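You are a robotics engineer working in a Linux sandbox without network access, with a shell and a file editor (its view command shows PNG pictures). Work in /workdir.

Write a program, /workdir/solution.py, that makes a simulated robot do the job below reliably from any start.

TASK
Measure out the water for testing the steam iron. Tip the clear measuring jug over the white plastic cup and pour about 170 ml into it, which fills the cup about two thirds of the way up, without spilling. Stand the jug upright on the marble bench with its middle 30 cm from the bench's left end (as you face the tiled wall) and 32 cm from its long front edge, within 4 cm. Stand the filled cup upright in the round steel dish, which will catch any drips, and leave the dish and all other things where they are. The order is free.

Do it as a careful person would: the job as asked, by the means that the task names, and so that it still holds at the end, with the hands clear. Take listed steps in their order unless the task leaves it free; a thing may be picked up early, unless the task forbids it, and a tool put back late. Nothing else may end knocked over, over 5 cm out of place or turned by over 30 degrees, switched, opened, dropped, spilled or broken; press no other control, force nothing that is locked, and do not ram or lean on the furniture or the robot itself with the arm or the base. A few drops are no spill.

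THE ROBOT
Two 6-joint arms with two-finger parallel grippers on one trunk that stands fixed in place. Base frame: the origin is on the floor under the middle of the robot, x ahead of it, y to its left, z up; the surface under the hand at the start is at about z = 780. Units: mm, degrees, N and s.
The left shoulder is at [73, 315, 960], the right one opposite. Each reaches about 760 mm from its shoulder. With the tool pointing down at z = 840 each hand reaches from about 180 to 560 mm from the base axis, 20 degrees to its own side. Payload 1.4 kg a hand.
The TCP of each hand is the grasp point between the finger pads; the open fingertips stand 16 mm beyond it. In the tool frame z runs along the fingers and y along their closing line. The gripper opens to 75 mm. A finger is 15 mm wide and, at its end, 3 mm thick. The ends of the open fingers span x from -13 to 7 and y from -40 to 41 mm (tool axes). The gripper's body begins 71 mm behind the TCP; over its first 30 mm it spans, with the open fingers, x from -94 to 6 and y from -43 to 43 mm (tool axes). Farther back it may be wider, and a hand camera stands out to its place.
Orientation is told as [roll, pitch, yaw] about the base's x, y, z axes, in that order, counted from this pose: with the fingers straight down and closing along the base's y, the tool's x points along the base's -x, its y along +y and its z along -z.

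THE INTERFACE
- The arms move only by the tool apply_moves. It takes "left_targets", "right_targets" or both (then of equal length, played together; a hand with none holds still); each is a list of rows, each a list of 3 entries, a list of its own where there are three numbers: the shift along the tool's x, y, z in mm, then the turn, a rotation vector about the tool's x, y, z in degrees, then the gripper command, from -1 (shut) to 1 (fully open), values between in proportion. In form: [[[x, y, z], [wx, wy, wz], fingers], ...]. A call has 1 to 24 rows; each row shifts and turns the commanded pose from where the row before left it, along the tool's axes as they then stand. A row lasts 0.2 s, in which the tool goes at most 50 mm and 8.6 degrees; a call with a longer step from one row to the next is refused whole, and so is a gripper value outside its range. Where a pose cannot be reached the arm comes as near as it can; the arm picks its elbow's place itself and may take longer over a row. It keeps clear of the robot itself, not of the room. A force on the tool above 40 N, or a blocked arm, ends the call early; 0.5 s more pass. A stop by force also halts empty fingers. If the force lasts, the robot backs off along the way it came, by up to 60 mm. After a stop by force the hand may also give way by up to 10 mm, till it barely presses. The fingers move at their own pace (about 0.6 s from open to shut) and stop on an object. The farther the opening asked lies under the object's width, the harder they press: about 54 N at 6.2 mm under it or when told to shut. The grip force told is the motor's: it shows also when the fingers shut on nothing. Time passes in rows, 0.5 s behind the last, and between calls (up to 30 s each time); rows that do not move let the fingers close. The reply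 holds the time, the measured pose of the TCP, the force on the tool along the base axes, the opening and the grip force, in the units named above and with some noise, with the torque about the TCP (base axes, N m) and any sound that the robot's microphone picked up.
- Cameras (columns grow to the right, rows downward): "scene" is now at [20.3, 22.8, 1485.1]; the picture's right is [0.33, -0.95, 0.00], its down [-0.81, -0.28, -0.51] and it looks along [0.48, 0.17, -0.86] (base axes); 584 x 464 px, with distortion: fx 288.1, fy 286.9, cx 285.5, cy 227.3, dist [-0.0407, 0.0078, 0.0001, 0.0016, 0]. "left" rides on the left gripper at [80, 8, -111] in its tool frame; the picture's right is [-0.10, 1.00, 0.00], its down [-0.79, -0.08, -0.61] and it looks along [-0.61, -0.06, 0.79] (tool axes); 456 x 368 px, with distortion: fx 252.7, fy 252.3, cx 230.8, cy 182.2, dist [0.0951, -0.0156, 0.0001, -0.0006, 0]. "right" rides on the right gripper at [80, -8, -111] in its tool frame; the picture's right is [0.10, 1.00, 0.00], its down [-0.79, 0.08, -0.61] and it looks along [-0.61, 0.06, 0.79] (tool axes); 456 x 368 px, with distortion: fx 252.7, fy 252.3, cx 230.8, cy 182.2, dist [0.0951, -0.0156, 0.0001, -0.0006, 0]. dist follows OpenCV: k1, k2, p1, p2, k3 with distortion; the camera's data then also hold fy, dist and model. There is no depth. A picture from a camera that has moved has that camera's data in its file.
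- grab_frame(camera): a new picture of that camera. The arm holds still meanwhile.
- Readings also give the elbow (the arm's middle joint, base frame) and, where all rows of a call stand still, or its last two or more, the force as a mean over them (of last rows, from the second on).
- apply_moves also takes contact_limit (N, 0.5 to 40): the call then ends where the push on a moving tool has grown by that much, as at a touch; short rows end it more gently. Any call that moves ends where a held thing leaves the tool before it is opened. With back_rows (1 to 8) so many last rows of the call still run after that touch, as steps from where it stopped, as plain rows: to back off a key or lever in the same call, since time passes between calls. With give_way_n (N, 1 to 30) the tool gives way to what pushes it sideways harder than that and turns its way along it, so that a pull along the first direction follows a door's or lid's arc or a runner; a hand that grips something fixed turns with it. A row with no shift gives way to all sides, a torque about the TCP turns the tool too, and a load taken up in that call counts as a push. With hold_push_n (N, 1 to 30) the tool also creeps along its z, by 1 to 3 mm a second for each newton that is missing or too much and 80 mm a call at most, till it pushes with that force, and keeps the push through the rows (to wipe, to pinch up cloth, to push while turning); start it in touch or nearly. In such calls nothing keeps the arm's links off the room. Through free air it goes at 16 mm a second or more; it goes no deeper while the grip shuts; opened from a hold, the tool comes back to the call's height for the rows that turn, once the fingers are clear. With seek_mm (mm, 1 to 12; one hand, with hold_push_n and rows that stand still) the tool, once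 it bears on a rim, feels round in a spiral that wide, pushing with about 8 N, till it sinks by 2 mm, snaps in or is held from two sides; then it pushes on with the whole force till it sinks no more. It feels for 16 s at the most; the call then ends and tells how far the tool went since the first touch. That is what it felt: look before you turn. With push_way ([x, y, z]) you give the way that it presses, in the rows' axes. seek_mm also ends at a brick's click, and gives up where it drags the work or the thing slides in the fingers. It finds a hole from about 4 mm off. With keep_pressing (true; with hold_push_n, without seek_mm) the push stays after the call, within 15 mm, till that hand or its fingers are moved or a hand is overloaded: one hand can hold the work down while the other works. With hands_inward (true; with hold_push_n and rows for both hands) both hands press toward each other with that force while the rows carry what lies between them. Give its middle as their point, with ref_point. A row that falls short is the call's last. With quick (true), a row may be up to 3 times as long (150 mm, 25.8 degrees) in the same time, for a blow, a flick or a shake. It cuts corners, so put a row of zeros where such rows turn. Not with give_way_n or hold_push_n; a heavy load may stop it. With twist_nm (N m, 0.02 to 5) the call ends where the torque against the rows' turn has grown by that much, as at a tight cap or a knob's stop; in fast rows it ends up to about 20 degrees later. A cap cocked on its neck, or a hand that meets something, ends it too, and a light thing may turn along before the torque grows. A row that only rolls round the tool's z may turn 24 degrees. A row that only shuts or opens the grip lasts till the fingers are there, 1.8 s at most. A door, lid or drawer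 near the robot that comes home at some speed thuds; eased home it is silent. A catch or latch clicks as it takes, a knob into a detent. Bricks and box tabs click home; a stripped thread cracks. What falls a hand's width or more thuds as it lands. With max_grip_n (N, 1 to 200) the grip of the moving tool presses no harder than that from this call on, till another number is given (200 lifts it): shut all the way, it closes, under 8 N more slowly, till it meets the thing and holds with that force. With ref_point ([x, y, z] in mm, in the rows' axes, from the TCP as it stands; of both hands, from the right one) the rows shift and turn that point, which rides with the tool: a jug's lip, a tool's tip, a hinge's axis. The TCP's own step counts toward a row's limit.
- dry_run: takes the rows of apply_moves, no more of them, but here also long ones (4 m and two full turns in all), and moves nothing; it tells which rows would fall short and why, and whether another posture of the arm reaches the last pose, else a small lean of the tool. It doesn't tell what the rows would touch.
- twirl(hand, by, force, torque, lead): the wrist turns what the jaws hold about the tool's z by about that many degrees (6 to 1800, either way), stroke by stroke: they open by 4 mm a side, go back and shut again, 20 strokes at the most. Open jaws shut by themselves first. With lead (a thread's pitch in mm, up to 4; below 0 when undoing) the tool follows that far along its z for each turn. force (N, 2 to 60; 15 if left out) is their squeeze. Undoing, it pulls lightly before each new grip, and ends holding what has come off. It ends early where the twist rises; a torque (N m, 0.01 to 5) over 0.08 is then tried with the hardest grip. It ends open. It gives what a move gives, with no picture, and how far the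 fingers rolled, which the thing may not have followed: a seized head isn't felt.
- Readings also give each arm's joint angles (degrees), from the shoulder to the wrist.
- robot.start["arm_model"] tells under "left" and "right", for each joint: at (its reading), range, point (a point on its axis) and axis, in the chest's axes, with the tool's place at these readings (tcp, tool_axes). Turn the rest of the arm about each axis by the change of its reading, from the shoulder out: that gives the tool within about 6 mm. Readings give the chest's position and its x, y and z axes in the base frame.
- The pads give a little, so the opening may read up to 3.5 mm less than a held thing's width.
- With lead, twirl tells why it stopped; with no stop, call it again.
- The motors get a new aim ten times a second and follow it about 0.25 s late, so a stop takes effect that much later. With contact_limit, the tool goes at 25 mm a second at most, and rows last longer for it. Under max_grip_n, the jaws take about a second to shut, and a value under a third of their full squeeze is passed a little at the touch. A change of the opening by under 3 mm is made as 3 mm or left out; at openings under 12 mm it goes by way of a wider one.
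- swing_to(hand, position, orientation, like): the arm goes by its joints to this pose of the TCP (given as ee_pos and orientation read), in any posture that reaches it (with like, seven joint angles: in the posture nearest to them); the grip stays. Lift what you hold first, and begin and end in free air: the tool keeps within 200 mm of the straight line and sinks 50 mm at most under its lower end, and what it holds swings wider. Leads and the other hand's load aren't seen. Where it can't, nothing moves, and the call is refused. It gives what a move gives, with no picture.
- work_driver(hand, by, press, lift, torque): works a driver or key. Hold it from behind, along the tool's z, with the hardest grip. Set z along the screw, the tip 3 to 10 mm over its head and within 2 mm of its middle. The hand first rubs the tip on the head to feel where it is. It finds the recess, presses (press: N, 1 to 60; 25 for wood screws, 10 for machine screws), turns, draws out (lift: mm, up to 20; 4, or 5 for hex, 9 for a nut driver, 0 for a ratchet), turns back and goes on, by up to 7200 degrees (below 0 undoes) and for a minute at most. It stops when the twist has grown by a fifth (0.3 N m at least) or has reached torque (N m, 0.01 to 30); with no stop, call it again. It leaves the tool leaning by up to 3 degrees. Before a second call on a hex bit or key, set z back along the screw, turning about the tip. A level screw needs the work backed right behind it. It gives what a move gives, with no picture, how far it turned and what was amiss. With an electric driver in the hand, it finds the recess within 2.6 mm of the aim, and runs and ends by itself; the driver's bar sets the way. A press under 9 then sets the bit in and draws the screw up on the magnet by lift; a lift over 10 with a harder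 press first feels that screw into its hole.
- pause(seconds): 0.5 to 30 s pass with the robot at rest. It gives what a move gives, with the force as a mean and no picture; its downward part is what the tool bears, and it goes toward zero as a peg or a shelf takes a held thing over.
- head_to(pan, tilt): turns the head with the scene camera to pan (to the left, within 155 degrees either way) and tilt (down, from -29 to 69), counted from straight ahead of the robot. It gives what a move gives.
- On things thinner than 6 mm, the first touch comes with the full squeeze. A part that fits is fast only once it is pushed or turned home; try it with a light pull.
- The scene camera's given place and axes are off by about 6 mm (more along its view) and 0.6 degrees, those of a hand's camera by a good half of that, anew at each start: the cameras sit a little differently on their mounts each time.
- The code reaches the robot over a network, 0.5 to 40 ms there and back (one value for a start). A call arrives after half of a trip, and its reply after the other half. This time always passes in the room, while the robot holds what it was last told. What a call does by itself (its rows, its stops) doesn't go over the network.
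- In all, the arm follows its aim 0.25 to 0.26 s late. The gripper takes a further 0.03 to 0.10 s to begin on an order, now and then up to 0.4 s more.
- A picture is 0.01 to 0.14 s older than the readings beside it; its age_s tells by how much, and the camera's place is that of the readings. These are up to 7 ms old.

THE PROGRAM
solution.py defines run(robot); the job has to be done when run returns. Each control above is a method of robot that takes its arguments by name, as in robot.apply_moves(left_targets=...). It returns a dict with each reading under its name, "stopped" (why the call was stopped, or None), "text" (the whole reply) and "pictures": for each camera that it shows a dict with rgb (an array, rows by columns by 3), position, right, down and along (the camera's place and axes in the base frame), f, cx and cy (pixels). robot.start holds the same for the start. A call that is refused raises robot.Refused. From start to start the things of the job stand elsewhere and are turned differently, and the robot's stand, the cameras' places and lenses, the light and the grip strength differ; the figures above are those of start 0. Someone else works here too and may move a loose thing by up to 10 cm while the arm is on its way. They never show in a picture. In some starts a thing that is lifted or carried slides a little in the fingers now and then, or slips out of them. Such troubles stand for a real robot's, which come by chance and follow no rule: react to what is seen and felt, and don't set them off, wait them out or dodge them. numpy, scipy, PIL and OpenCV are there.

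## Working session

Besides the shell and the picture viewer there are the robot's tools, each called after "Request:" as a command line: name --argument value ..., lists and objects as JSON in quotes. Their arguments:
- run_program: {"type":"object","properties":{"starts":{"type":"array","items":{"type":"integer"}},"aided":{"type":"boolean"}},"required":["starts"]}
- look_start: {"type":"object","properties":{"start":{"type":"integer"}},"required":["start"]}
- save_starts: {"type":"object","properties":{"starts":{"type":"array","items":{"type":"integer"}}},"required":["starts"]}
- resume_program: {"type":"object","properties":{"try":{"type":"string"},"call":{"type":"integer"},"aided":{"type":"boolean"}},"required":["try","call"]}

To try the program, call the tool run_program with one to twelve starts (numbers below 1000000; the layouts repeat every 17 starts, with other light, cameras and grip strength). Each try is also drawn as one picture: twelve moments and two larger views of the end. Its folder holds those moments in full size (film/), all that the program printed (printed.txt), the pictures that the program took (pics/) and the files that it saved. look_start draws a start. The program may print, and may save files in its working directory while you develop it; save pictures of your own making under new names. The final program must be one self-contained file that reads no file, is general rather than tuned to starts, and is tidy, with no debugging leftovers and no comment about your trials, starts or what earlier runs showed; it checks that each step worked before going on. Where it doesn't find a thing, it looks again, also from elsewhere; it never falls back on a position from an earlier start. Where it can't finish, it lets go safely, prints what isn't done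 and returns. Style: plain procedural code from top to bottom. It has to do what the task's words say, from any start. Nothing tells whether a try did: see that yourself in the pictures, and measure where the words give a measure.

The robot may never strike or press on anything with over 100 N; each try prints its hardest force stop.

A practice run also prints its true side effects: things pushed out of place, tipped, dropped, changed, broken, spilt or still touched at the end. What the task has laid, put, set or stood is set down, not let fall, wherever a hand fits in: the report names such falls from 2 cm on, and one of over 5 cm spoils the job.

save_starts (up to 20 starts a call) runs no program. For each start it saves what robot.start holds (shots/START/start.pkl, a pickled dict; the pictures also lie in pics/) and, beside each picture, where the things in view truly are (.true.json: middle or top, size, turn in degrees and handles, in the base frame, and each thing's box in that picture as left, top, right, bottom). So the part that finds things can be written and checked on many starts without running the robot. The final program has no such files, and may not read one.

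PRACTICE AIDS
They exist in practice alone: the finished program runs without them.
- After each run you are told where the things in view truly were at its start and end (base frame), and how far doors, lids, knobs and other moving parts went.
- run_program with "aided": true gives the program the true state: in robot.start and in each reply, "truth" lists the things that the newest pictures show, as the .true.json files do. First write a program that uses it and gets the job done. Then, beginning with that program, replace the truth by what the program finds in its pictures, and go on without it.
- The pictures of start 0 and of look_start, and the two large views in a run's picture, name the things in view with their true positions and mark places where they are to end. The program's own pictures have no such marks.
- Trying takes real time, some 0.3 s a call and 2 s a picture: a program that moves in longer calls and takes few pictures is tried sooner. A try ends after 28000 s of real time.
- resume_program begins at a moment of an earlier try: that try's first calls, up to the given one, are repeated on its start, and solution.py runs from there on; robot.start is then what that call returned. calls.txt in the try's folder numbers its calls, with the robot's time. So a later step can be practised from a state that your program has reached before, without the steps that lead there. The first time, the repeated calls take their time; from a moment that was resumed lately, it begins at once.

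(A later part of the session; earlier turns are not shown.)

```bash
cd /workdir; ls runs | tail -8; cat runs/078_start205/dbg.txt | cut -c1-220 | head -150
```

```text
072_start215
073_start205
074_start205
075_start205
076_start205
077_start205
078_start205
078_start214
scan dish [(([ 539.8, -232.7,  781.1]), (0.79), None), False]
scan cup [(([437.4,  41.1, 779.5]), (0.48), None), False]
scan jug [(([603.4, 220.7, 784.3]), (0.45), 85), False]
jug off [-122.6   10.7    0. ] cup off [-102.5  273.9    0. ]
[0.58 0.58 0.58 0.18] over 0.59 [-4.2 -8.3 17.5] 44.49 81.92
[0.51 0.43 0.43 0.42] [0.51 0.42 0.43 0.42] close 80.00 0.51 [ -7.7 -16.5 -22.5] [-0.1 -4.1 -5. ] 80.75
close 42.00 0.55 [-1.2 -1.1 -0.4] [ 0.7 -0.2  0.2] 80.17
 48.6 l grasp [501.  158.4 872.5] e [1.3 0.1 1.5] [ 0.6 -0.9 -0. ] trim [-0.1  0.7 -0.5  0.3  1.4 -0.2] w 9.90
scan dish [(([ 539.8, -233.1,  781. ]), (0.79), None), (([ 540.3, -232.9,  780. ]), (0.79), None)]
scan cup [(([436.9,  40.4, 780. ]), (0.5), None), (([437. ,  40.4, 780. ]), (0.5), None)]
[0.55 0.55 0.55 0.20] watch 0.55 [-11.1  14.3   4.8] [ 0.5 -2.5  1.1] onset 47.84
 69.7 l lifted [495.3 159.8 900.2] e [ -4.4   1.5 -12.8] [0.9 2.8 0.5] trim [ 0.  -0.4 -0.5 -1.4 -0.3 -0.3] w 9.80
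WIDTH 9.90 14.40 0.10 [19.4 -0.7 37. ]
  then 0.00 38.10 [23.5 -5.  53.6]
STOP swing_to stopped (left hand): the held thing left the tool; the commanded pose is now the measured one
#6 A step did not work: the left hand lost its hold
scan dish [(([ 540. , -232.8,  781. ]), (0.79), None), (([ 540.3, -232.8,  780. ]), (0.79), None)]
scan cup [(([437.2,  41.2, 779.7]), (0.48), None), (([437.1,  41.2, 780. ]), (0.48), None)]
scan jug [(([547.9, 175.1, 781.4]), (0.44), 87), None]
jug off [-176.8  -38.8    0. ] cup off [-103.2  274.     0. ]
[0.56 0.57 0.56 0.56] over 0.63 [ -3.1 -11.8  11. ] 70.38 82.68
[0.47 0.23 0.29 0.26] [0.47 0.23 0.29 0.26] close 80.00 0.47 [ -9.5 -13.1 -29.1] [-3.3 -4.4 -2.9] 81.38
close 42.00 0.55 [-0.4 -0.9 -0.6] [ 0.1  0.2 -1.2] 81.04
131.0 l grasp [477.2  84.6 881.4] e [0.8 0.3 2.3] [ 0.9 -0.8 -0. ] trim [ 0.5  0.6 -0.3  1.   0.8 -0.2] w 9.90
scan dish [(([ 540. , -233.1,  780.8]), (0.79), None), (([ 540.3, -232.9,  780. ]), (0.79), None)]
scan cup [(([442.6,  32.7, 779.8]), (0.53), None), (([442.4,  32.8, 780. ]), (0.53), None)]
[0.60 0.59 0.59 0.59] watch 0.6 [-4.8  5.7  7.6] [ 0.7 -2.2  0. ] onset 47.46
150.9 l lifted [472.8  88.7 908.5] e [ -3.6   4.4 -12.6] [1.2 2.4 0.3] trim [ 0.1 -0.3 -0.3 -1.   0.8 -0.2] w 9.80
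-3 -5 -3 -2 1 3 1 0 -4 -5 -4 -0 -1 1 0 1 L80 b[12, -70, 40] gap16 room12
[0.39 0.39 0.39 0.15] [0.39 0.39 0.39 0.15]    jug 0.39 cup 0.58 lip [-10.    9.6  82.2] rot [1.8 1.4 3.5] 
   jug 0.43 cup 0.60 lip [-37.2   1.2  88.5] rot [ 0.6 -0.   0. ] 
   jug 0.38 cup 0.58 lip [-28.8  -0.9  69.2] rot [-0.4 -0.1 -0.6] 
   jug 0.42 cup 0.61 lip [-4.1  2.1 62.3] rot [-0.   0.8  1. ] 
   jug 0.44 cup 0.59 lip [-4.2  1.  50.2] rot [-1.3 -0.1  0. ] 
wl 0.11 wl 0.16 t 173.1 tilt 41.5 meas 41.2 vol 0 rate 1    jug 0.45 cup 0.59 lip [-3.7  2.3 48.4] rot [0.4 0.  0.6] 
wl 0.17 t 174.2 tilt 42.9 meas 42.2 vol 0 rate 1    jug 0.46 cup 0.60 lip [-2.7  0.5 47. ] rot [-0.5  0.1 -0.1] 
wl 0.15 t 175.3 tilt 44.3 meas 43.8 vol 0 rate 1    jug 0.46 cup 0.58 lip [-2.8  1.4 45.6] rot [-0.5 -0.  -0.1] 
wl 0.12 t 176.5 tilt 45.7 meas 45.2 vol 0 rate 1    jug 0.48 cup 0.58 lip [-3.6  3.6 43.8] rot [ 0.5 -0.2  0.9] 
wl 0.10 t 177.6 tilt 47.1 meas 46.7 vol 0 rate 1    jug 0.48 cup 0.59 lip [-2.2 -0.7 43.7] rot [-0.7 -0.3 -0. ] 
wl 0.11 t 178.8 tilt 48.5 meas 48.2 vol 0 rate 1    jug 0.49 cup 0.57 lip [-3.   3.3 40.7] rot [ 0.9 -0.3  1.6] 
wl 0.15 t 180.0 tilt 49.9 meas 48.8 vol 0 rate 1    jug 0.49 cup 0.56 lip [ 0.1  0.8 45.9] rot [ 1.5 -0.6  2.1] 
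wl 0.20 t 181.1 tilt 51.3 meas 50.4 vol 0 rate 1    jug 0.51 cup 0.56 lip [ 0.7 -3.7 46.1] rot [-0.9 -1.1  0.3] 
wl 0.40 t 182.3 tilt 52.7 meas 51.9 vol 50 rate 22    jug 0.53 cup 0.58 lip [ 1.8 -3.5 46.3] rot [ 0.3 -1.3  0.7] 
wl 0.54 t 183.5 tilt 53.9 meas 53.0 vol 75 rate 30    jug 0.54 cup 0.57 lip [ 0.4 -3.3 43.6] rot [-0.4 -1.6 -0.1] 
wl 0.57 t 184.6 tilt 54.8 meas 54.2 vol 94 rate 19    jug 0.53 cup 0.56 lip [-2.9 -2.  37.8] rot [-1.3 -1.2  0.1] 
wl 0.64 t 185.7 tilt 55.4 meas 55.2 vol 118 rate 20    jug 0.55 cup 0.55 lip [-1.8 -1.  37.7] rot [-0.4 -1.3  0.3] 
wl 0.63 t 186.8 tilt 55.7 meas 55.9 vol 136 rate 19    jug 0.57 cup 0.54 lip [-3.4 -2.4 34.3] rot [-1.6 -1.3 -0.2] 
wl 0.70 t 187.9 tilt 56.1 meas 56.0 vol 159 rate 19 sleep 0.26 wl 0.81 
POURED vol 177 cup 0.57 hold [ -7.4   6.7 -33.1] offset [ 0.   0.  27.1]
scan dish [(([ 540. , -232.8,  780.9]), (0.79), None), (([ 540.3, -232.8,  780. ]), (0.79), None)]
scan cup [(([442.8,  28.8, 779.7]), (0.45), None), (([442.6,  29. , 780. ]), (0.45), None)]
MOVED cup [  5.5 -12.2   0. ]
-0 -1 -3 -2 -2 -1 -3 -7 -5 -1 -0 1 3 6 1 -1 1 1 -0 L80 b[12, -105, 40] gap24 room14
219.9 l touched [696.6 127.9 891.3] e [ 2.8 -0.2 12.2] [-0.3 -1.   0.2] trim [ 0.1 -0.  -0.5 -0.6  0.8  0.2] w 9.70
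221.4 l lowered [698.  130.8 890.1] e [4.2 2.7 8.8] [ 1.2 -1.8  0.7] trim [ 0. -0. -0. -0.  0.  0.] w 9.70
TRUE [[736.0, 209.0, 853.0], -104.0, 1] slid False
scan dish [(([ 540. , -232.8,  781. ]), (0.79), None), (([ 540.3, -232.8,  780. ]), (0.79), None)]
scan cup [(([442.7,  28.8, 779.8]), (0.5), None), (([442.7,  28.7, 780. ]), (0.5), None)]
scan jug [(([771.2, 223.5, 783.4]), (0.51), 65), None]
jug off [49.4  7.8  0. ] cup off [-97.5 261.6   0. ]
[0.48 0.49 0.27 0.48] over 0.5 [-9.3 -6.4 25. ] 73.26 61.52
[0.40 0.40 0.42 0.33] [0.41 0.40 0.42 0.32] close 80.00 0.42 [-14.5 -15.1  -1.5] [-0.8 -5.3 -1.6] 64.37
close 42.00 0.43 [-4.2 -3.3  6.4] [-1.  -0.4  2. ] 64.22
271.0 l grasp [742.7 122.9 883.5] e [4.2 9.7 2.9] [-0.  -0.6  1.2] trim [ 1.1  0.8 -0.1  0.2  1.8 -0.4] w 0.00
#39 A step did not work: the left hand has not got a proper hold
scan dish [(([ 540.2, -233. ,  780.7]), (0.79), None), (([ 540.3, -232.8,  780. ]), (0.79), None)]
scan cup [(([442.8,  28.9, 779.9]), (0.5), None), (([442.7,  28.7, 780. ]), (0.5), None)]
scan jug [(([809.6, 216.9, 779.9]), (0.51), 66), None]
jug off [87.8  1.2  0. ] cup off [-97.6 261.5   0. ]
[0.68 0.68 0.68 0.18] [0.68 0.68 0.68 0.21] close 80.00 0.68 [ -1.6  21.6 -16.9] [-0.3 -2.   6.5] None
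close 45.00 0.71 [-1.4 -0.3  1.8] [ 0.8 -0.3 -0. ] None
close 24.00 0.63 [ 0.4 -0.8  0.7] [-0.4  0.1 -0. ] None
309.6 r grasp [414.5  33.5 843.1] e [-0.6 -0.1 -0.1] [ 0.1 -0.2  0. ] trim [ 0.3  0.  -0.2  0.4 -0.1  0.4] w 69.70
311.6 r cup moved [413.9  32.2 865.7] e [-1.2 -1.4 -7.5] [-0.8  0.8  0. ] trim [ 0.3 -0.5 -0.1  0.  -0.1  0.4] w 69.70
scan dish [(([ 540.4, -232.8,  780.6]), (0.79), None), (([ 540.6, -232.9,  780. ]), (0.79), None)]
WIDTH 69.70 72.90 14.20 [0.4 0.9 0.9]
  then 72.90 14.00 [0.4 0.9 1. ]
315.6 r cup moved [461.8 -89.6 874.2] e [0.4 0.9 1. ] [ 0.  -0.3  0. ] trim [ 0.3 -0.5 -0.1  0.2 -0.1  0.4] w 72.90
318.3 r cup down 18 [464.2 -88.6 868.2] e [2.8 1.9 7. ] [ 0.5 -0.9  0. ] trim [ 0.3 -0.5 -0.1 -0.1 -0.1  0.4] w 72.90
319.8 r cup down 6 [469.3 -86.1 868. ] e [ 7.9  4.4 18.8] [ 1.6 -3.1  0.1] trim [ 0.3 -0.5 -0.1 -0.1 -0.1  0.4] w 72.90
#44 A step did not work: the cup has slid in the fingers
scan dish [(([ 539.9, -232.9,  781. ]), (0.79), None), (([ 540.3, -232.8,  780. ]), (0.79), None)]
scan cup [None, None]
scan jug [(([809.3, 216.9, 780.1]), (0.5), 66), (([809.3, 216.8, 780. ]), (0.5), 66)]
scan cup [None, None]
scan cup [None, None]
scan cup [None, None]
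scan cup [None, None]
#49 A step did not work: the cup was not seen
scan dish [(([ 540. , -232.6,  780.9]), (0.8), None), (([ 540.6, -232.9,  780. ]), (0.8), None)]
scan cup [None, None]
scan jug [(([804.5, 215.3, 783.1]), (0.51), 68), (([809.5, 216.8, 780. ]), (0.5), 66)]
scan cup [None, None]
scan cup [None, None]
scan cup [None, None]
scan cup [None, None]
#54 A step did not work: the cup was not seen
scan dish [(([ 540.4, -233. ,  780.6]), (0.8), None), (([ 540.6, -233.4,  780. ]), (0.8), None)]
scan cup [None, None]
scan jug [(([805.9, 215.2, 782.2]), (0.51), 67), (([809.1, 216.3, 780. ]), (0.5), 67)]
scan cup [None, None]
scan cup [None, None]
scan cup [None, None]
scan cup [None, None]
#59 A step did not work: the cup was not seen
scan dish [(([ 539.7, -232.8,  781.1]), (0.79), None), (([ 540.4, -232.8,  780. ]), (0.79), None)]
scan cup [None, None]
scan jug [(([809.1, 216.7, 780.2]), (0.51), 66), (([808.7, 216.7, 780. ]), (0.5), 67)]
scan cup [None, None]
scan cup [None, None]
scan cup [None, None]
scan cup [None, None]
#64 A step did not work: the cup was not seen
scan dish [(([ 540.4, -233.1,  780.4]), (0.8), None), (([ 540.4, -233.1,  780. ]), (0.8), None)]
scan cup [None, None]
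scan jug [(([809.5, 216.9, 780.2]), (0.51), 66), (([809. , 216.6, 780. ]), (0.51), 67)]
scan cup [None, None]
scan cup [None, None]
scan cup [None, None]
scan cup [None, None]
#69 A step did not work: the cup was not seen
scan dish [(([ 539.9, -232.8,  781. ]), (0.81), None), (([ 540.6, -233.3,  780. ]), (0.81), None)]
scan cup [None, None]
scan jug [(([809.4, 216.9, 780.3]), (0.51), 66), (([809.6, 216.8, 780. ]), (0.5), 66)]
scan cup [None, None]
scan cup [None, None]
scan cup [None, None]
scan cup [None, None]
#74 A step did not work: the cup was not seen
scan dish [(([ 540. , -232.8,  780.8]), (0.81), None), (([ 540.6, -233.2,  780. ]), (0.81), None)]
scan cup [None, None]
scan jug [(([805.4, 215. , 782.6]), (0.5), 67), (([809.5, 216.4, 780. ]), (0.5), 66)]
scan cup [None, None]
scan cup [None, None]
scan cup [None, None]
scan cup [None, None]
#79 A step did not work: the cup was not seen
scan dish [(([ 539.8, -232.8,  780.8]), (0.8), None), (([ 540.5, -232.9,  780. ]), (0.8), None)]
scan cup [None, None]
scan jug [(([805.8, 215.4, 782.2]), (0.51), 67), (([808.5, 216.7, 780. ]), (0.51), 67)]
scan cup [None, None]
scan cup [None, None]
scan cup [None, None]
scan cup [None, None]
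#84 A step did not work: the cup was not seen
scan dish [(([ 539.5, -232.9,  781.3]), (0.79), None), (([ 540.4, -232.9,  780. ]), (0.79), None)]
scan cup [None, None]
scan jug [(([809.7, 216.4, 780.1]), (0.51), 66), (([809.1, 216.3, 780. ]), (0.5), 67)]
scan cup [None, None]
scan cup [None, None]
```

```bash
cd /workdir/dev; cat job.py
```

```text
# ---------------------------------------------------------------- the job

WANTED, SHORT, AFTER_FLOW = 170.0, 150.0, 0.35
GOAL_FROM_END, GOAL_FROM_FRONT = 300.0, 320.0
JUG_OPENING, JUG_SLIDE = 38.0, 35.0
CUP_OPENING, CUP_WEIGHT, CUP_LIFT, CUP_HOP = 75.0, 1.9, 30.0, 94.0
# Where the left arm waits (swing, reach) and how far the head turns, in each further look at the bench.
LOOKS = ((80.0, 230.0, 0.0), (-35.0, 480.0, 0.0), (80.0, 230.0, -20.0), (-35.0, 480.0, 20.0), (130.0, 400.0, 15.0))


def cup_volume(level):
    return np.pi * np.mean(cup_inside(np.linspace(CUP_FLOOR, level, 20)) ** 2) * max(level - CUP_FLOOR, 0.0) / 1000.0


def jug_weight(level):
    return 1.05 + 9.81e-6 * np.pi * (jug_radius(level / 2.0) - JUG_WALL) ** 2 * (level - JUG_FLOOR)


def jug_level(weight):
    levels = np.linspace(JUG_FLOOR, LIP[2], 30)
    return float(np.interp(weight, jug_weight(levels), levels))


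def pouring_onset(level):
    """The tilt at which the water reaches the jug's lip."""
    return np.degrees(np.arctan2(LIP[2] - level, JUG_TOP))


def travel(arm, goal, things):
    if np.linalg.norm(arm['pose'][0] - goal[0]) > 1.0:
        follow(arm, plan_travel(arm['hand'], arm['pose'], goal, things))


def park(arm, scene, swing=80.0, reach=230.0):
    """Take the empty hand out of the way, high enough to pass over the jug wherever it may stand."""
    anywhere = [0.0, 0.0, 2000.0, BENCH_Z + LIP[2], 0.0]
    travel(arm, parked(arm['hand'], swing if arm['hand'] == 'left' else -swing, reach), np.vstack([obstacles(scene), anywhere]))


def scene_picture(robot):
    return study(robot.grab_frame(camera='scene')['pictures']['scene'])


def bench_places(scene, name):
    """Where a thing may stand: on the bench, clear of the things that are easier to find, or, the cup, on the floor of the dish."""
    deep, along = np.meshgrid(np.arange(20.0, 520.0, 7.0), np.arange(20.0, 1100.0, 7.0))
    places = scene['corner'] + np.outer(deep, way(scene['depth'])) + np.outer(along, way(scene['depth'] - 90.0))
    apart = {other: np.linalg.norm(places - scene.get(other, np.inf), axis=1) for other in ('dish', 'cup')}
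    if name == 'cup':
        return np.vstack([places[apart['dish'] > DISH_TOP + CUP_FOOT], places[apart['dish'] < DISH_TOP - CUP_TOP] + DISH_FLOOR * UP])
    if name == 'jug':
        return places[(apart['dish'] > DISH_TOP + JUG_FOOT - 10.0) & (apart['cup'] > CUP_TOP + JUG_FOOT - 10.0)]
    return places


def locate(picture, scene, name, to_beat=0.0):
    """Note where a thing stands if the head's picture shows it better than before. Gives how well: 1 or more is well enough."""
    fits = [scan(picture, name, bench_places(scene, name), scene['level']),
            name in scene and in_place(picture, name, scene[name], scene['level'])]
    note('scan', name, [found and (found['foot'], round(found['score'], 2), found['level'] and round(found['level'])) for found in fits])  #dbg
    if not any(fits):
        return to_beat
    found = best_of(filter(None, fits))
    if found['score'] / SURE[name] > to_beat:
        scene[name] = np.array([*found['foot'][:2], BENCH_Z + DISH_FLOOR * (found['foot'][2] > BENCH_Z + DISH_FLOOR / 2.0)])
        scene['level'] = np.clip(found['level'] or scene['level'], 20.0, 105.0)
    return max(found['score'] / SURE[name], to_beat)


def survey(arms, scene):
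    """Find the bench, the dish, the cup and the jug with the head's camera, looking again past the arm where one is hidden."""
    robot, seen, pictures = arms['left']['robot'], {'dish': 0.0, 'cup': 0.0, 'jug': 0.0}, []
    pan, tilt = robot.start['head pan, tilt']
    park(arms['right'], scene)
    for swing, reach, aside in LOOKS:
        park(arms['left'], scene, swing, reach)
        robot.head_to(pan=pan + aside, tilt=tilt)
        pictures.append(scene_picture(robot))
        if 'corner' not in scene:
            scene.update(find_bench(pictures[-1]))
        while 'corner' in scene and pictures:
            picture = pictures.pop(0)
            seen = {name: well if well >= 1.0 else locate(picture, scene, name, well) for name, well in seen.items()}
        if min(seen.values()) >= 1.0:
            break
    park(arms['left'], scene)
    if not min(seen.values()):
        raise Trouble('the %s was not seen' % (min(seen, key=seen.get) if 'corner' in scene else 'bench'))


def glance(robot, scene):
    """Before the jug is carried past them: see whether someone has moved the dish or the cup."""
    picture, fresh = scene_picture(robot), dict(scene)
    for name in ('dish', 'cup'):
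        if locate(picture, fresh, name) and 12.0 < flat(fresh[name] - scene[name]) < 130.0:
            note('MOVED', name, fresh[name] - scene[name])  #dbg
            scene[name] = fresh[name]


def unclear(arm, what):
    """The trouble of a poor fit in a hand's picture. Poor contrast may be all that is wrong, so the next attempt asks a little less."""
    arm['bar'] = max(0.88 * arm['bar'], 0.75)
    return Trouble('the %s hand does not see %s' % (arm['hand'], what))


def check_steady(arm, name):
    if arm['slid']:
        raise Trouble('the %s has slid in the fingers' % name)


def close_in(arm, outline, seen, hold, stages):
    """Lead the open hand to its hold on a thing (a pose in the thing's axes), fitting the thing anew at each stage."""
    for back, spread, enough in stages:
        glide(arm, drawn_back((seen['foot'] + seen['axes'] @ hold[0], seen['axes'] @ hold[1]), back), 9.0)
        picture = hand_picture(arm)
        last = seen  #dbg
        finder = search if back == stages[0][0] else fit
        seen = best_of([finder(picture, outline, seen['foot'], seen['axes'], spread, seen['level'], 24, 600) for _ in range(2)])
        note('close', back, round(seen['score'], 2), (seen['foot'] - last['foot']) @ arm['pose'][1], rv(seen['axes'], last['axes']), seen['level'])  #dbg
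        if seen['score'] < enough * arm['bar']:
            raise unclear(arm, 'clearly what it is to take')
    glide(arm, (seen['foot'] + seen['axes'] @ hold[0], seen['axes'] @ hold[1]), 6.0)
    return seen


def grasp(arm, least, most, force):
    """Shut the fingers on a thing whose width lies between these bounds."""
    set_fingers(arm, 0.0, max_grip_n=force)
    rep(arm, 'grasp')  #dbg
    if not least < width(arm) < most:
        raise Trouble('the %s hand has not got a proper hold' % arm['hand'])
    arm['grip'], arm['slid'] = width(arm), False


def withdraw(arm, opening):
    """Open the hand and draw it straight back from the thing that it was at."""
    arm['grip'], arm['weight'] = None, 0.0
    if arm['opening'] != opening:
        set_fingers(arm, opening)
    follow(arm, line(arm['pose'], raised(drawn_back(arm['pose'], 65.0), 10.0), 8.0), False)
    bear(arm, arm['pose'], False)


def camera_offset(foot, surveyed):
    """How far the hand finds a thing from where the head's camera had it; the same is to be expected of other places."""
    offset = foot - surveyed
    return offset if flat(offset) < 30.0 else offset * UP


def lift_jug(left, scene):
    """Take up the jug's weight by degrees, and raise it a little."""
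    foot, spout = left['pose'][0] - jug_axes(scene['spout'], 0.0) @ GRIP_POINT, scene['spout']
    left['centre'] = jug_load_centre(left['side'])
    for rise, share in ((0.0, 0.5), (8.0, 1.0), (24.0, 1.0), (JUG_LIFT, 1.0), (JUG_LIFT, 1.0)):
        left['weight'] = share * jug_weight(scene['level'])
        bear(left, holding((foot + rise * UP, spout, 0.0), left['side'], share * GRIP_FLEX), rise > 10.0)
        check_steady(left, 'jug')
    rep(left, 'lifted')  #dbg


def carry(arms, end, scene):
    """Carry the jug to a pose. Once it has slid down in the fingers, it is not tipped any more, and the hand goes on higher."""
    left = arms['left']
    start = held_jug((left['pose'][0] - left['offset'], left['pose'][1]), left['side'])
    other_arm = arm_balls('right', arms['right']['pose'])
    for point, axes in plan_carry(start, end, left['side'], left['weight'], obstacles(scene, 'cup', 'dish'), other_arm):
        bear(left, (point + left['offset'] + JUG_SLIDE * left['slid'] * UP, axes))
        note('%.0f' % (measured(left)[0] - left['pose'][0])[2], end=' ')  #dbg
        if end[2]:
            check_steady(left, 'jug')
    note(WHY['carry'])  #dbg


def lower_jug(left, bench):
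    """Lower the jug until the bench (at this height, as the arm reads it) bears it, and hand its weight over by degrees."""
    left['robot'].grab_frame(camera='left')  #dbg
    foot, spout, _ = held_jug(left['pose'], left['side'])
    weight = left['weight']
    while foot[2] > bench and measured(left)[0][2] < left['pose'][0][2] + 22.0:
        foot[2] = max(foot[2] - 14.0, bench)
        bear(left, holding((foot, spout, 0.0), left['side']), False)
    foot[2] += max(measured(left)[0][2] - left['pose'][0][2] - 10.0, 0.0)
    rep(left, 'touched')  #dbg
    for share in (0.5, 0.0):
        left['weight'], left['trim'] = share * weight, share * left['trim']
        bear(left, holding((foot, spout, 0.0), left['side'], share * GRIP_FLEX), False)
    rep(left, 'lowered')  #dbg
    left['robot'].grab_frame(camera='left')  #dbg
    note('TRUE', TRUTH.get(NAMES['jug']) and [TRUTH[NAMES['jug']][k] for k in ('centre', 'yaw', 'tilt')], 'slid', left['slid'])  #dbg


def find_cup(arm, scene):
    """A picture of a hand's camera that looks down into the cup, and the cup's pose in it."""
    picture = hand_picture(arm)
    cup = search(picture, near_cup_outline, scene['cup'], np.eye(3), [13, 13, 10, 3, 3, 0, 0])
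    note('watch', round(cup['score'], 2), cup['foot'] - scene['cup'], rv(cup['axes'], np.eye(3)), 'onset', pouring_onset(scene['level']))  #dbg
    if cup['score'] < 0.43 or flat(cup['foot'] - scene['cup']) > 45.0:
        raise Trouble('the cup is not seen where it stood')
    return picture, cup


def set_watch(arms, scene):
    """Bring the right camera to where it sees into the cup. Gives the spout's heading for pouring, and the cup as seen from there."""
    right = arms['right']
    glance(right['robot'], scene)
    spout, watch = plan_pour(scene, arms['left']['side'], jug_weight(scene['level']), pouring_onset(scene['level']))
    right['opening'] = 4.0
    travel(right, watch, obstacles(scene, 'cup', 'dish', 'jug'))
    return spout, find_cup(right, scene)[1]


def watch_cup(right, cup):
    picture = hand_picture(right)
    cup = fit(picture, near_cup_outline, cup['foot'], cup['axes'], [3, 3, 0.5, 0, 0, 0, 0], None, 15, 300)
    if cup['score'] < 0.36:
        raise Trouble('the cup is not seen where it stood')
    return picture, cup


def tip(left, hold, jug):
    axes = jug_axes(jug[1], jug[2])
    bear(left, (jug[0] + axes @ hold['point'], axes @ hold['axes']))


def mend_hold(arms, hold, picture, cup, place, trust, finder=fit):
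    """Fit the held jug beside the cup, and mend the hold (the tool's pose in the jug's axes) by what is seen. Gives whether it was."""
    point, axes = measured(arms['left'])
    upright = cup['axes'] @ axes @ hold['axes'].T
    foot = cup['foot'] + cup['axes'] @ (point - place) - upright @ hold['point']
    spread = [13, 13, 13, 3.5, 3.5, 4, 0] if finder is search else [5, 5, 5, 1.5, 1.5, 1.5, 0]
    seen = best_of([finder(picture, jug_outline, foot, upright, spread, None, 21, 400) for _ in range(2 if trust == 1.0 else 1)])
    note('   jug %.2f cup %.2f' % (seen['score'], cup['score']), end=' ')  #dbg
    if seen['score'] < 0.28 * arms['right']['bar']:
        return False
    lip = place + (seen['foot'] + seen['axes'] @ LIP - cup['foot']) @ cup['axes']
    note('lip', (lip - place - CUP_HEIGHT * UP) @ turn(UP, heading(upright[:, 0])), 'rot', rv(seen['axes'], upright) @ turn(UP, heading(upright[:, 0])), end=' ')  #dbg
    if trust == 1.0:
        hold['axes'] = seen['axes'].T @ cup['axes'] @ axes
    miss = hold['axes'] @ axes.T @ (point - lip) + LIP - hold['point']
    hold['point'] = hold['point'] + max(trust, 1.0 - 8.0 / (np.linalg.norm(miss) + 1e-9)) * miss
    return True


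def pour(arms, scene, spout, cup):
    """Tip the jug over the cup while the right camera watches its lip and the rising water."""
    left, right, onset = arms['left'], arms['right'], pouring_onset(scene['level'])
    weight, tilt, near, unseen = left['weight'], onset - 17.0, 0.0, 0
    carry(arms, pouring(scene['cup'], spout, tilt, near), scene)
    place = scene['cup'] + left['offset']
    hold = {'point': GRIP_POINT, 'axes': holding((place, 0.0, 0.0), left['side'])[1]}
    try:
        for short, nearer, finder in ((17.0, 0.0, search), (14.0, 0.5, fit), (11.5, 0.9, fit), (8.5, 1.0, fit), (6.0, 1.0, fit)):
            check_steady(left, 'jug')
            picture, cup = watch_cup(right, cup)
            if not mend_hold(arms, hold, picture, cup, place, 1.0, finder):
                raise unclear(right, 'the jug beside the cup')
            tilt, near = onset - short, nearer
            note('')  #dbg
            tip(left, hold, pouring(place, spout, tilt, near))
        volumes, clocks = [cup_volume(waterline(picture, cup))] * 2, [left['reading']['clock'] - 1.0] * 2
        while tilt < onset + (18.0 if volumes[-1] > volumes[0] + 45.0 else 9.0):
            picture, cup = watch_cup(right, cup)
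            volumes.append(max(cup_volume(waterline(picture, cup)), volumes[-1]))
            clocks.append(left['reading']['clock'])
            rate = np.clip((volumes[-1] - volumes[-3]) / (clocks[-1] - clocks[-3]), 1.0, 30.0)
            note('t %.1f tilt %.1f meas %.1f vol %.0f rate %.0f' % (clocks[-1], tilt, np.degrees(np.arccos((measured(left)[1] @ hold['axes'].T)[2, 2])), volumes[-1], rate), end=' ')  #dbg
            scene['poured'], left['weight'] = volumes[-1], weight - 0.00981 * (volumes[-1] - volumes[0])
            time_left = (WANTED - volumes[-1]) / rate - AFTER_FLOW
            if time_left < clocks[-1] - clocks[-2]:
                note('sleep %.2f' % time_left, end=' ')  #dbg
                time.sleep(max(time_left, 0.0))
                break
            check_steady(left, 'jug')
            unseen = 0 if mend_hold(arms, hold, picture, cup, place, 0.3) else unseen + 1
            note('')  #dbg
            if unseen > 3:
                raise unclear(right, 'the jug over the cup')
            tilt += np.interp(volumes[-1], [40.0, 110.0], [1.4, 0.35])
            tip(left, hold, pouring(place, spout, tilt))
    finally:
        for back, most in ((7.0, 1.0), (14.0, 0.6), (40.0, 0.0)):
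            if holds(left):
                tip(left, hold, pouring(place, spout, max(tilt - back, onset - 17.0), min(near, most)))
        left['offset'] = left['offset'] + max(hold['point'][2] - GRIP_POINT[2], 0.0) * UP
    picture, cup = watch_cup(right, cup)
    scene['poured'] = cup_volume(waterline(picture, cup))
    note('\nPOURED vol %.0f' % scene['poured'], 'cup', round(cup['score'], 2), 'hold', hold['point'] - GRIP_POINT, 'offset', place - scene['cup'])  #dbg


def find_handle(left, scene):
    """The jug's pose as the left camera sees it from above; notes which way its spout points."""
    left['opening'] = JUG_OPENING
    travel(left, plan_look('left', scene['jug'] + 80.0 * UP, scene), obstacles(scene, 'cup', 'dish', 'jug'))
    picture = hand_picture(left)
    seen = fit_handle(picture, search(picture, body_outline, scene['jug'], np.eye(3), [13, 13, 10, 3, 3, 0, 5], scene['level']))
    note('over', round(seen['score'], 2), seen['foot'] - scene['jug'], heading(seen['axes'][:, 0]), seen['level'])  #dbg
    if seen['score'] < 0.4 * left['bar'] or flat(seen['foot'] - scene['jug']) > 55.0:
        raise unclear(left, 'the jug where it stood')
    scene['spout'] = heading(seen['axes'][:, 0])
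    return dict(seen, foot=(scene['jug'] + seen['foot']) / 2.0, axes=jug_axes(scene['spout'], 0.0))


def serve_jug(arms, scene):
    """Take the jug by its handle, fill the cup if it is still short of water, and stand the jug at its place."""
    left = arms['left']
    seen = find_handle(left, scene)
    side = left['side'] = plan_side(scene)
    grip = holding((seen['foot'], scene['spout'], 0.0), side, 0.0)
    back = standoff('left', grip)
    travel(left, drawn_back(grip, back), obstacles(scene, 'cup', 'dish', 'jug'))
    try:
        seen = close_in(left, jug_outline, seen, holding((np.zeros(3), 0.0, 0.0), side, 0.0),
                        ((back, [10, 10, 10, 3, 3, 2.5, 2], 0.37), (42.0, [4, 4, 4, 1.5, 1.5, 1.5, 1], 0.32)))
        grasp(left, 7.0, 14.0, 200.0)
        scene['level'], scene['spout'] = seen['level'], heading(seen['axes'][:, 0])
        left['offset'] = camera_offset(left['pose'][0] - jug_axes(scene['spout'], 0.0) @ GRIP_POINT, scene['jug'])
        bench, watched = BENCH_Z + left['offset'][2], scene['poured'] < SHORT and set_watch(arms, scene)
        try:
            lift_jug(left, scene)
            try:
                if watched:
                    pour(arms, scene, *watched)
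            finally:
                if holds(left):
                    scene['level'] = jug_level(left['weight'])
                    park(arms['right'], scene)
                    glance(left['robot'], scene)
                    scene['jug'], scene['spout'], _ = plan_stand(scene, side, left['weight'])
                    carry(arms, (scene['jug'] + JUG_LIFT * UP, scene['spout'], 0.0), scene)
        finally:
            if holds(left):
                lower_jug(left, bench)
    finally:
        withdraw(left, JUG_OPENING)


def check_dish(robot, scene):
    """Where the head's camera sees the dish past the arm, it must not have been moved."""
    fresh = dict(scene)
    locate(scene_picture(robot), fresh, 'dish')
    if flat(fresh['dish'] - scene['dish']) > 12.0:
        raise Trouble('the dish has been moved')


def move_cup(right, pose, speed):
    follow(right, line(right['pose'], pose, speed))
    rep(right, 'cup moved')  #dbg
    check_steady(right, 'cup')


def cross_rim(right, scene, beside, inside):
    """From beside the dish to over its middle, so high that the cup clears the rim even if it slides down to its own."""
    check_dish(right['robot'], scene)
    move_cup(right, raised(beside, CUP_HOP), 11.0)
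    glide(right, raised(inside, CUP_HOP - DISH_FLOOR), 18.0)
    if flat(measured(right)[0] - inside[0]) > 22.0:
        raise Trouble('the dish is out of reach')
    check_dish(right['robot'], scene)


def lower_cup(right, pose):
    """Set the cup down from above, where the tool holds it in this pose; one that has slid lands early, so that is felt for."""
    height = right['pose'][0][2] - pose[0][2]
    glide(right, raised(pose, height), 18.0)
    while height > -3.0 and not (right['slid'] and measured(right)[0][2] > right['pose'][0][2] + 8.0):
        height = max(min(height - 12.0, 42.0), -3.0) if right['slid'] or height > 50.0 else -3.0
        follow(right, line(right['pose'], raised(pose, height), 8.0 if height > 40.0 else 6.0), False)
        rep(right, 'cup down %.0f' % height)  #dbg
    right['weight'] = 0.0
    follow(right, [right['pose']], False)


def serve_cup(arms, scene):
    """Take the filled cup by its sides, carry it low over the bench to the dish, and stand it in there."""
    right = arms['right']
    lean, take, put = plan_cup(scene)
    right['opening'] = CUP_OPENING
    back = standoff('right', cup_pose(scene['cup'], take, lean))
    travel(right, cup_pose(scene['cup'], take, lean, back), obstacles(scene, 'cup', 'dish', 'jug'))
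    try:
        close_in(right, cup_outline, {'foot': scene['cup'], 'axes': np.eye(3), 'level': None}, cup_pose(np.zeros(3), take, lean),
                 ((back, [13, 13, 10, 3, 3, 0, 0], 0.42), (45.0, [4, 4, 4, 1.5, 1.5, 0, 0], 0.38),
                  (24.0, [2.5, 2.5, 2.5, 1, 1, 0, 0], 0.3)))
        grasp(right, 60.0, 73.0, 12.0)
        right['weight'], down = CUP_WEIGHT, right['pose']
        inside = cup_pose(scene['dish'] + DISH_FLOOR * UP + camera_offset(down[0], cup_pose(scene['cup'], take, lean)[0]), put, lean)
        try:
            move_cup(right, raised(down, CUP_LIFT), 7.0)
            check_dish(right['robot'], scene)
            down = beside_dish(down, raised(inside, -DISH_FLOOR), scene)
            move_cup(right, raised(down, CUP_LIFT), 18.0)
            cross_rim(right, scene, down, inside)
            down, scene['cup'] = inside, scene['dish'] + DISH_FLOOR * UP
        finally:
            scene['cup fell'] = not holds(right)
            if holds(right):
                lower_cup(right, down)
    finally:
        withdraw(right, CUP_OPENING)


def check_cup(arms, scene):
    """Look how much water is left in a cup that has slipped out of the fingers."""
    arm = arms[min(HANDS, key=lambda hand: flat(scene['cup'] - ARM_BASE[hand]))]
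    arm['opening'] = 4.0
    travel(arm, plan_look(arm['hand'], scene['cup'] + CUP_HEIGHT * UP, scene), obstacles(scene, 'cup', 'dish', 'jug'))
    picture, cup = find_cup(arm, scene)
    scene['poured'], scene['cup fell'] = cup_volume(waterline(picture, cup)), False
    note('LEFT IN CUP', scene['poured'])  #dbg


def still_to_do(scene):
    """What the last survey and the last look into the cup show to be undone, each with the step that does it."""
    surveyed = all(name in scene for name in OUTLINES)
    undone = []
    if scene['cup fell']:
        undone.append(('the cup may have lost water', check_cup))
    if scene['poured'] < SHORT:
        undone.append(('the cup is not filled', serve_jug))
    if not surveyed or flat(scene['jug'] - JUG_MIDDLE * way(scene['spout']) - scene['goal']) > 25.0:
        undone.append(('the jug does not stand at its place', serve_jug))
    if not surveyed or flat(scene['cup'] - scene['dish']) > DISH_TOP - CUP_FOOT:
        undone.append(('the cup does not stand in the dish', serve_cup))
    return undone


def next_step(scene, tried):
    """The water comes first; of the rest, what has been tried least, so that one stubborn step does not hold up the other."""
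    undone = still_to_do(scene)
    tried.append(undone[0] if scene['cup fell'] or scene['poured'] < SHORT else min(undone, key=tried.count))
    return tried[-1][1]


def run(robot):
    robot = spy(robot)  #dbg
    arms = {hand: new_arm(robot, hand) for hand in HANDS}
    scene = {'poured': 0.0, 'level': USUAL_LEVEL, 'spout': 0.0, 'cup fell': False}
    tried = []
    for rounds_left in range(14, -1, -1):
        try:
            survey(arms, scene)
            note('jug off', scene['jug'] - JUG_MIDDLE * way(scene['spout']) - scene['goal'], 'cup off', scene['cup'] - scene['dish'])  #dbg
            if not still_to_do(scene) or not rounds_left:
                break
            next_step(scene, tried)(arms, scene)
        except (Trouble, robot.Refused) as trouble:
            print('A step did not work:', trouble)
    for what, _ in still_to_do(scene):
        print('Not done:', what)
    finish()  #dbg
```

```bash
cd /workdir/dev; cat core.py
```

```text
import itertools
import time

import numpy as np
import cv2
from scipy.spatial.transform import Rotation, Slerp

UP = np.array([0.0, 0.0, 1.0])
DOWNWARD = np.diag([-1.0, 1.0, -1.0])
HANDS = ('left', 'right')
RANDOM = np.random.default_rng(0)

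# The arms: link lengths (mm), joint limits (degrees), stiffness (N m / rad) and friction (degrees).
ARM_BASE = {'left': np.array([60.0, 300.0, 960.0]), 'right': np.array([60.0, -300.0, 960.0])}
SHOULDER, UPPER_ARM, FOREARM, WRIST, HAND, HAND_OFFSET, ELBOW_ZERO = 20.0, 264.0, 252.2, 74.0, 166.3, 43.8, 13.8
JOINT_LOW = np.array([-148.0, -68.0, 28.0, -88.0, -88.0, -118.0])
JOINT_HIGH = np.array([148.0, 118.0, 175.0, 88.0, 88.0, 118.0])
STIFFNESS = np.array([80.0, 80.0, 80.0, 11.5, 11.0, 11.0])
FRICTION = np.array([0.2, 0.4, 0.3, 0.3, 0.25, 0.3])
LOAD_FRICTION = 0.2
CAMERA_IN_TOOL = {'left': np.array([80.0, 8.0, -111.0]), 'right': np.array([80.0, -8.0, -111.0])}


class Trouble(Exception):
    """A step did not work."""


# ---------------------------------------------------------------- geometry

def turn(axis, degrees):
    axis = np.asarray(axis, float)
    return Rotation.from_rotvec(axis / np.linalg.norm(axis) * np.radians(degrees)).as_matrix()


def way(degrees):
    """The level unit vector with this heading."""
    return np.array([np.cos(np.radians(degrees)), np.sin(np.radians(degrees)), 0.0])


def heading(vector):
    return float(np.degrees(np.arctan2(vector[1], vector[0])))


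def wrap(degrees):
    return (degrees + 180.0) % 360.0 - 180.0


def flat(vector):
    return float(np.hypot(vector[0], vector[1]))


def tool_axes(toward, lean):
    """The tool leaning from straight down toward a heading, its camera underneath."""
    return turn(UP, toward) @ turn([0, 1, 0], -lean) @ DOWNWARD


def ease(t):
    t = np.clip(t, 0.0, 1.0)
    return t * t * (3.0 - 2.0 * t)


# ---------------------------------------------------------------- arm model

def joints_for(hand, point, axes):
    """The joint angles for a tool pose, and the room left to the nearest limit (below 0: out of reach)."""
    along, side = axes[:, 2], axes[:, 0]
    wrist = point - HAND * along - HAND_OFFSET * side - ARM_BASE[hand]
    swing = heading(wrist)
    out, across = way(swing), way(swing + 90.0)
    pitch = np.arctan2(-along[2], along @ out)
    r, z = flat(wrist) - SHOULDER - WRIST * np.cos(pitch), wrist[2] + WRIST * np.sin(pitch)
    span = np.hypot(r, z)
    d = np.clip(span, 30.0, UPPER_ARM + FOREARM - 1e-6)
    lift = np.arctan2(z, r) + np.arccos((UPPER_ARM ** 2 + d ** 2 - FOREARM ** 2) / (2 * UPPER_ARM * d))
    bend = np.pi - np.arccos((UPPER_ARM ** 2 + FOREARM ** 2 - d ** 2) / (2 * UPPER_ARM * FOREARM))
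    unrolled = -(np.sin(pitch) * out + np.cos(pitch) * UP)
    roll = np.arctan2(np.cross(unrolled, side) @ along, unrolled @ side)
    q = np.array([swing, 90.0 - np.degrees(lift), np.degrees(bend) + ELBOW_ZERO, np.degrees(pitch + lift - bend) - ELBOW_ZERO,
                  np.degrees(np.arcsin(np.clip(along @ across, -1, 1))), np.degrees(roll)])
    return q, min(np.min(q - JOINT_LOW), np.min(JOINT_HIGH - q), (UPPER_ARM + FOREARM - span) / 2.0)


def arm_chain(hand, q):
    """The tool pose at these joint angles, and a point on each joint with its axis."""
    out, across = way(q[0]), way(q[0] + 90.0)
    lift = np.radians(90.0 - q[1])
    fore = lift - np.radians(q[2] - ELBOW_ZERO)
    pitch, side_turn, roll = np.radians(q[3] + ELBOW_ZERO) - fore, np.radians(q[4]), np.radians(q[5])
    shoulder = ARM_BASE[hand] + SHOULDER * out
    elbow = shoulder + UPPER_ARM * (np.cos(lift) * out + np.sin(lift) * UP)
    cuff = elbow + FOREARM * (np.cos(fore) * out + np.sin(fore) * UP)
    forward, unrolled = np.cos(pitch) * out - np.sin(pitch) * UP, -(np.sin(pitch) * out + np.cos(pitch) * UP)
    wrist = cuff + WRIST * forward
    along = np.cos(side_turn) * forward + np.sin(side_turn) * across
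    side = np.cos(roll) * unrolled + np.sin(roll) * np.cross(along, unrolled)
    points = np.array([ARM_BASE[hand], shoulder, elbow, cuff, wrist, wrist])
    point = wrist + HAND * along + HAND_OFFSET * side
    axes = np.column_stack([side, np.cross(along, side), along])
    return point, axes, points, np.array([UP, across, across, across, -unrolled, along])


def command_for(hand, q):
    """The tool pose to ask for at these joint angles, kept a little inside their range."""
    return arm_chain(hand, np.clip(q, JOINT_LOW + 3.0, JOINT_HIGH - 3.0))[:2]


def sag(hand, q, weight, centre):
    """How far each joint yields to a weight whose centre is given in the tool's axes."""
    point, axes, points, joint_axes = arm_chain(hand, q)
    torque = np.sum(joint_axes * np.cross(point + axes @ centre - points, -weight * UP), axis=1) / 1000.0
    return np.degrees(torque / STIFFNESS)


# ---------------------------------------------------------------- moving

def read_pose(reading, hand):
    axes = Rotation.from_euler('xyz', reading[hand + '_orientation'], degrees=True).as_matrix() @ DOWNWARD
    return np.array(reading[hand + '_ee_pos'], float), axes


def new_arm(robot, hand):
    """What is kept about an arm: its last reading, the pose meant and commanded, what it bears, and how well it has to see."""
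    pose = read_pose(robot.start, hand)
    return {'robot': robot, 'hand': hand, 'reading': robot.start, 'pose': pose, 'aim': pose, 'opening': 75.0,
            'trim': np.zeros(6), 'drag': np.zeros(6), 'offset': np.zeros(3),
            'weight': 0.0, 'centre': np.zeros(3), 'grip': None, 'slid': False, 'side': 1, 'bar': 1.0}


def measured(arm):
    return read_pose(arm['reading'], arm['hand'])


def send(arm, aims, **options):
    """Play commanded poses, one a row. Gives the reason if the robot stopped early."""
    rows, reached = [], []
    point, axes = arm['aim']
    fingers = float(np.clip(arm['opening'] / 37.5 - 1.0, -1.0, 1.0))
    for next_point, next_axes in aims:
        shift, spin = next_point - point, Rotation.from_matrix(axes.T @ next_axes).as_rotvec()
        parts = int(max(np.linalg.norm(shift) / 48.0, np.degrees(np.linalg.norm(spin)) / 8.3)) + 1
        for _ in range(parts):
            rows.append([(axes.T @ shift / parts).tolist(), np.degrees(spin / parts).tolist(), fingers])
            point, axes = point + shift / parts, axes @ Rotation.from_rotvec(spin / parts).as_matrix()
            reached.append((point, axes))
    for first in range(0, len(rows), 24):
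        arm['reading'] = arm['robot'].apply_moves(**{arm['hand'] + '_targets': rows[first:first + 24]}, **options)
        arm['aim'] = reached[min(first + 24, len(rows)) - 1]
        if arm['reading']['stopped']:
            return arm['reading']['stopped']
    return None


def swing_to(arm, aim):
    """Command a pose outright, by the joints. Gives the reason if the robot stopped early."""
    angles = Rotation.from_matrix(aim[1] @ DOWNWARD).as_euler('xyz', degrees=True)
    arm['reading'] = arm['robot'].swing_to(hand=arm['hand'], position=aim[0].tolist(), orientation=angles.tolist(),
                                           like=arm['reading'][arm['hand'] + '_joint angles'])
    arm['aim'] = aim
    return arm['reading']['stopped']


def width(arm):
    return arm['reading'][arm['hand'] + '_width']


def holds(arm):
    """Whether the thing that the hand has taken is still between its fingers."""
    return arm['grip'] is not None and width(arm) > arm['grip'] / 2.0


def check(arm, stopped):
    """After a move: where the held thing has shifted, feel again whether it is still held; report a loss or a stop of the arm."""
    if arm['grip'] is not None and abs(width(arm) - arm['grip']) > 0.8 + arm['grip'] / 70.0 and not arm['slid']:
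        note('WIDTH', arm['grip'], width(arm), arm['reading'][arm['hand'] + '_gripper_force'], measured(arm)[0] - arm['pose'][0])  #dbg
        arm['slid'], arm['reading'] = True, arm['robot'].pause(seconds=0.6)
        note('  then', width(arm), arm['reading'][arm['hand'] + '_gripper_force'], measured(arm)[0] - arm['pose'][0])  #dbg
    lost = arm['grip'] is not None and not holds(arm)
    if lost:
        arm['grip'], arm['weight'], arm['trim'] = None, 0.0, np.zeros(6)
    if lost or stopped:
        arm['pose'] = measured(arm)
        q = joints_for(arm['hand'], *arm['pose'])[0]
        swing_to(arm, command_for(arm['hand'], q - sag(arm['hand'], q, arm['weight'], arm['centre'])))
        raise Trouble('the %s hand %s' % (arm['hand'], 'lost its hold' if lost else 'was stopped: ' + stopped))


def follow(arm, poses, learn=True):
    """Lead the tool through poses, one a row, allowing for sag and friction."""
    hand = arm['hand']
    last = joints_for(hand, *measured(arm))[0]
    drag, aims = np.zeros(6), []
    for pose in poses:
        q = joints_for(hand, *pose)[0]
        moving = np.abs(q - last) > 0.12
        drag[moving], last[moving] = np.sign(q - last)[moving], q[moving]
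        yields = sag(hand, q, arm['weight'], arm['centre'])
        rest = q - yields + arm['trim']
        aims.append(command_for(hand, rest + drag * (FRICTION + LOAD_FRICTION * np.abs(yields))))
    arm['pose'] = poses[-1]
    check(arm, send(arm, aims + [aims[-1], command_for(hand, rest)]))
    if learn and np.abs(joints_for(hand, *measured(arm))[0] - joints_for(hand, *command_for(hand, q))[0]).max() > 5.0:
        note('ANCHOR', hand, joints_for(hand, *measured(arm))[0] - q)  #dbg
        bear(arm, poses[-1], False)
    elif learn:
        arm['trim'] = np.clip(arm['trim'] + 0.7 * np.abs(drag) * (q - joints_for(hand, *measured(arm))[0]), -3.0, 3.0)


def bear(arm, pose, learn=True):
    """Swing the arm by its joints to a pose near by, allowing for sag and friction; this suits a heavy load."""
    hand = arm['hand']
    q = joints_for(hand, *pose)[0]
    step = q - joints_for(hand, *arm['pose'])[0]
    arm['drag'] = np.where(np.abs(step) > 0.12, np.sign(step), arm['drag'])
    yields = sag(hand, q, arm['weight'], arm['centre'])
    slack = 0.4 * (FRICTION + LOAD_FRICTION * np.abs(yields))
    stopped = swing_to(arm, command_for(hand, q - yields + arm['trim'] + arm['drag'] * slack))
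    arm['pose'] = pose
    check(arm, stopped)
    if learn:
        miss = q - joints_for(hand, *measured(arm))[0]
        arm['trim'] = np.clip(arm['trim'] + 0.5 * (miss - np.clip(miss, -slack, slack)), -4.0, 4.0)


def line(start, end, speed=25.0, spin=5.0):
    """Poses on a straight line, eased at both ends; speed and spin are a row's mean step."""
    rotvec = Rotation.from_matrix(start[1].T @ end[1]).as_rotvec()
    count = int(max(np.linalg.norm(end[0] - start[0]) / speed, np.degrees(np.linalg.norm(rotvec)) / spin)) + 1
    return [(start[0] + t * (end[0] - start[0]), start[1] @ Rotation.from_rotvec(t * rotvec).as_matrix())
            for t in ease(np.arange(1, count + 1) / count)]


def arc(hand, start, end):
    """Poses on the way that the joints take when they all turn evenly."""
    first, last = joints_for(hand, *start)[0], joints_for(hand, *end)[0]
    count = int(np.abs(last - first).max() / 4.5) + 1
    return [arm_chain(hand, first + t * (last - first))[:2] for t in ease(np.arange(1, count + 1) / count)]


def glide(arm, pose, speed):
    """Go straight to a pose, and correct until the readings agree with it."""
    follow(arm, line(arm['pose'], pose, speed))
    for _ in range(3):
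        if np.linalg.norm(measured(arm)[0] - pose[0]) > 2.0:
            follow(arm, [pose])


def set_fingers(arm, opening, **options):
    arm['opening'] = opening
    send(arm, [arm['aim']] * 5, **options)
```

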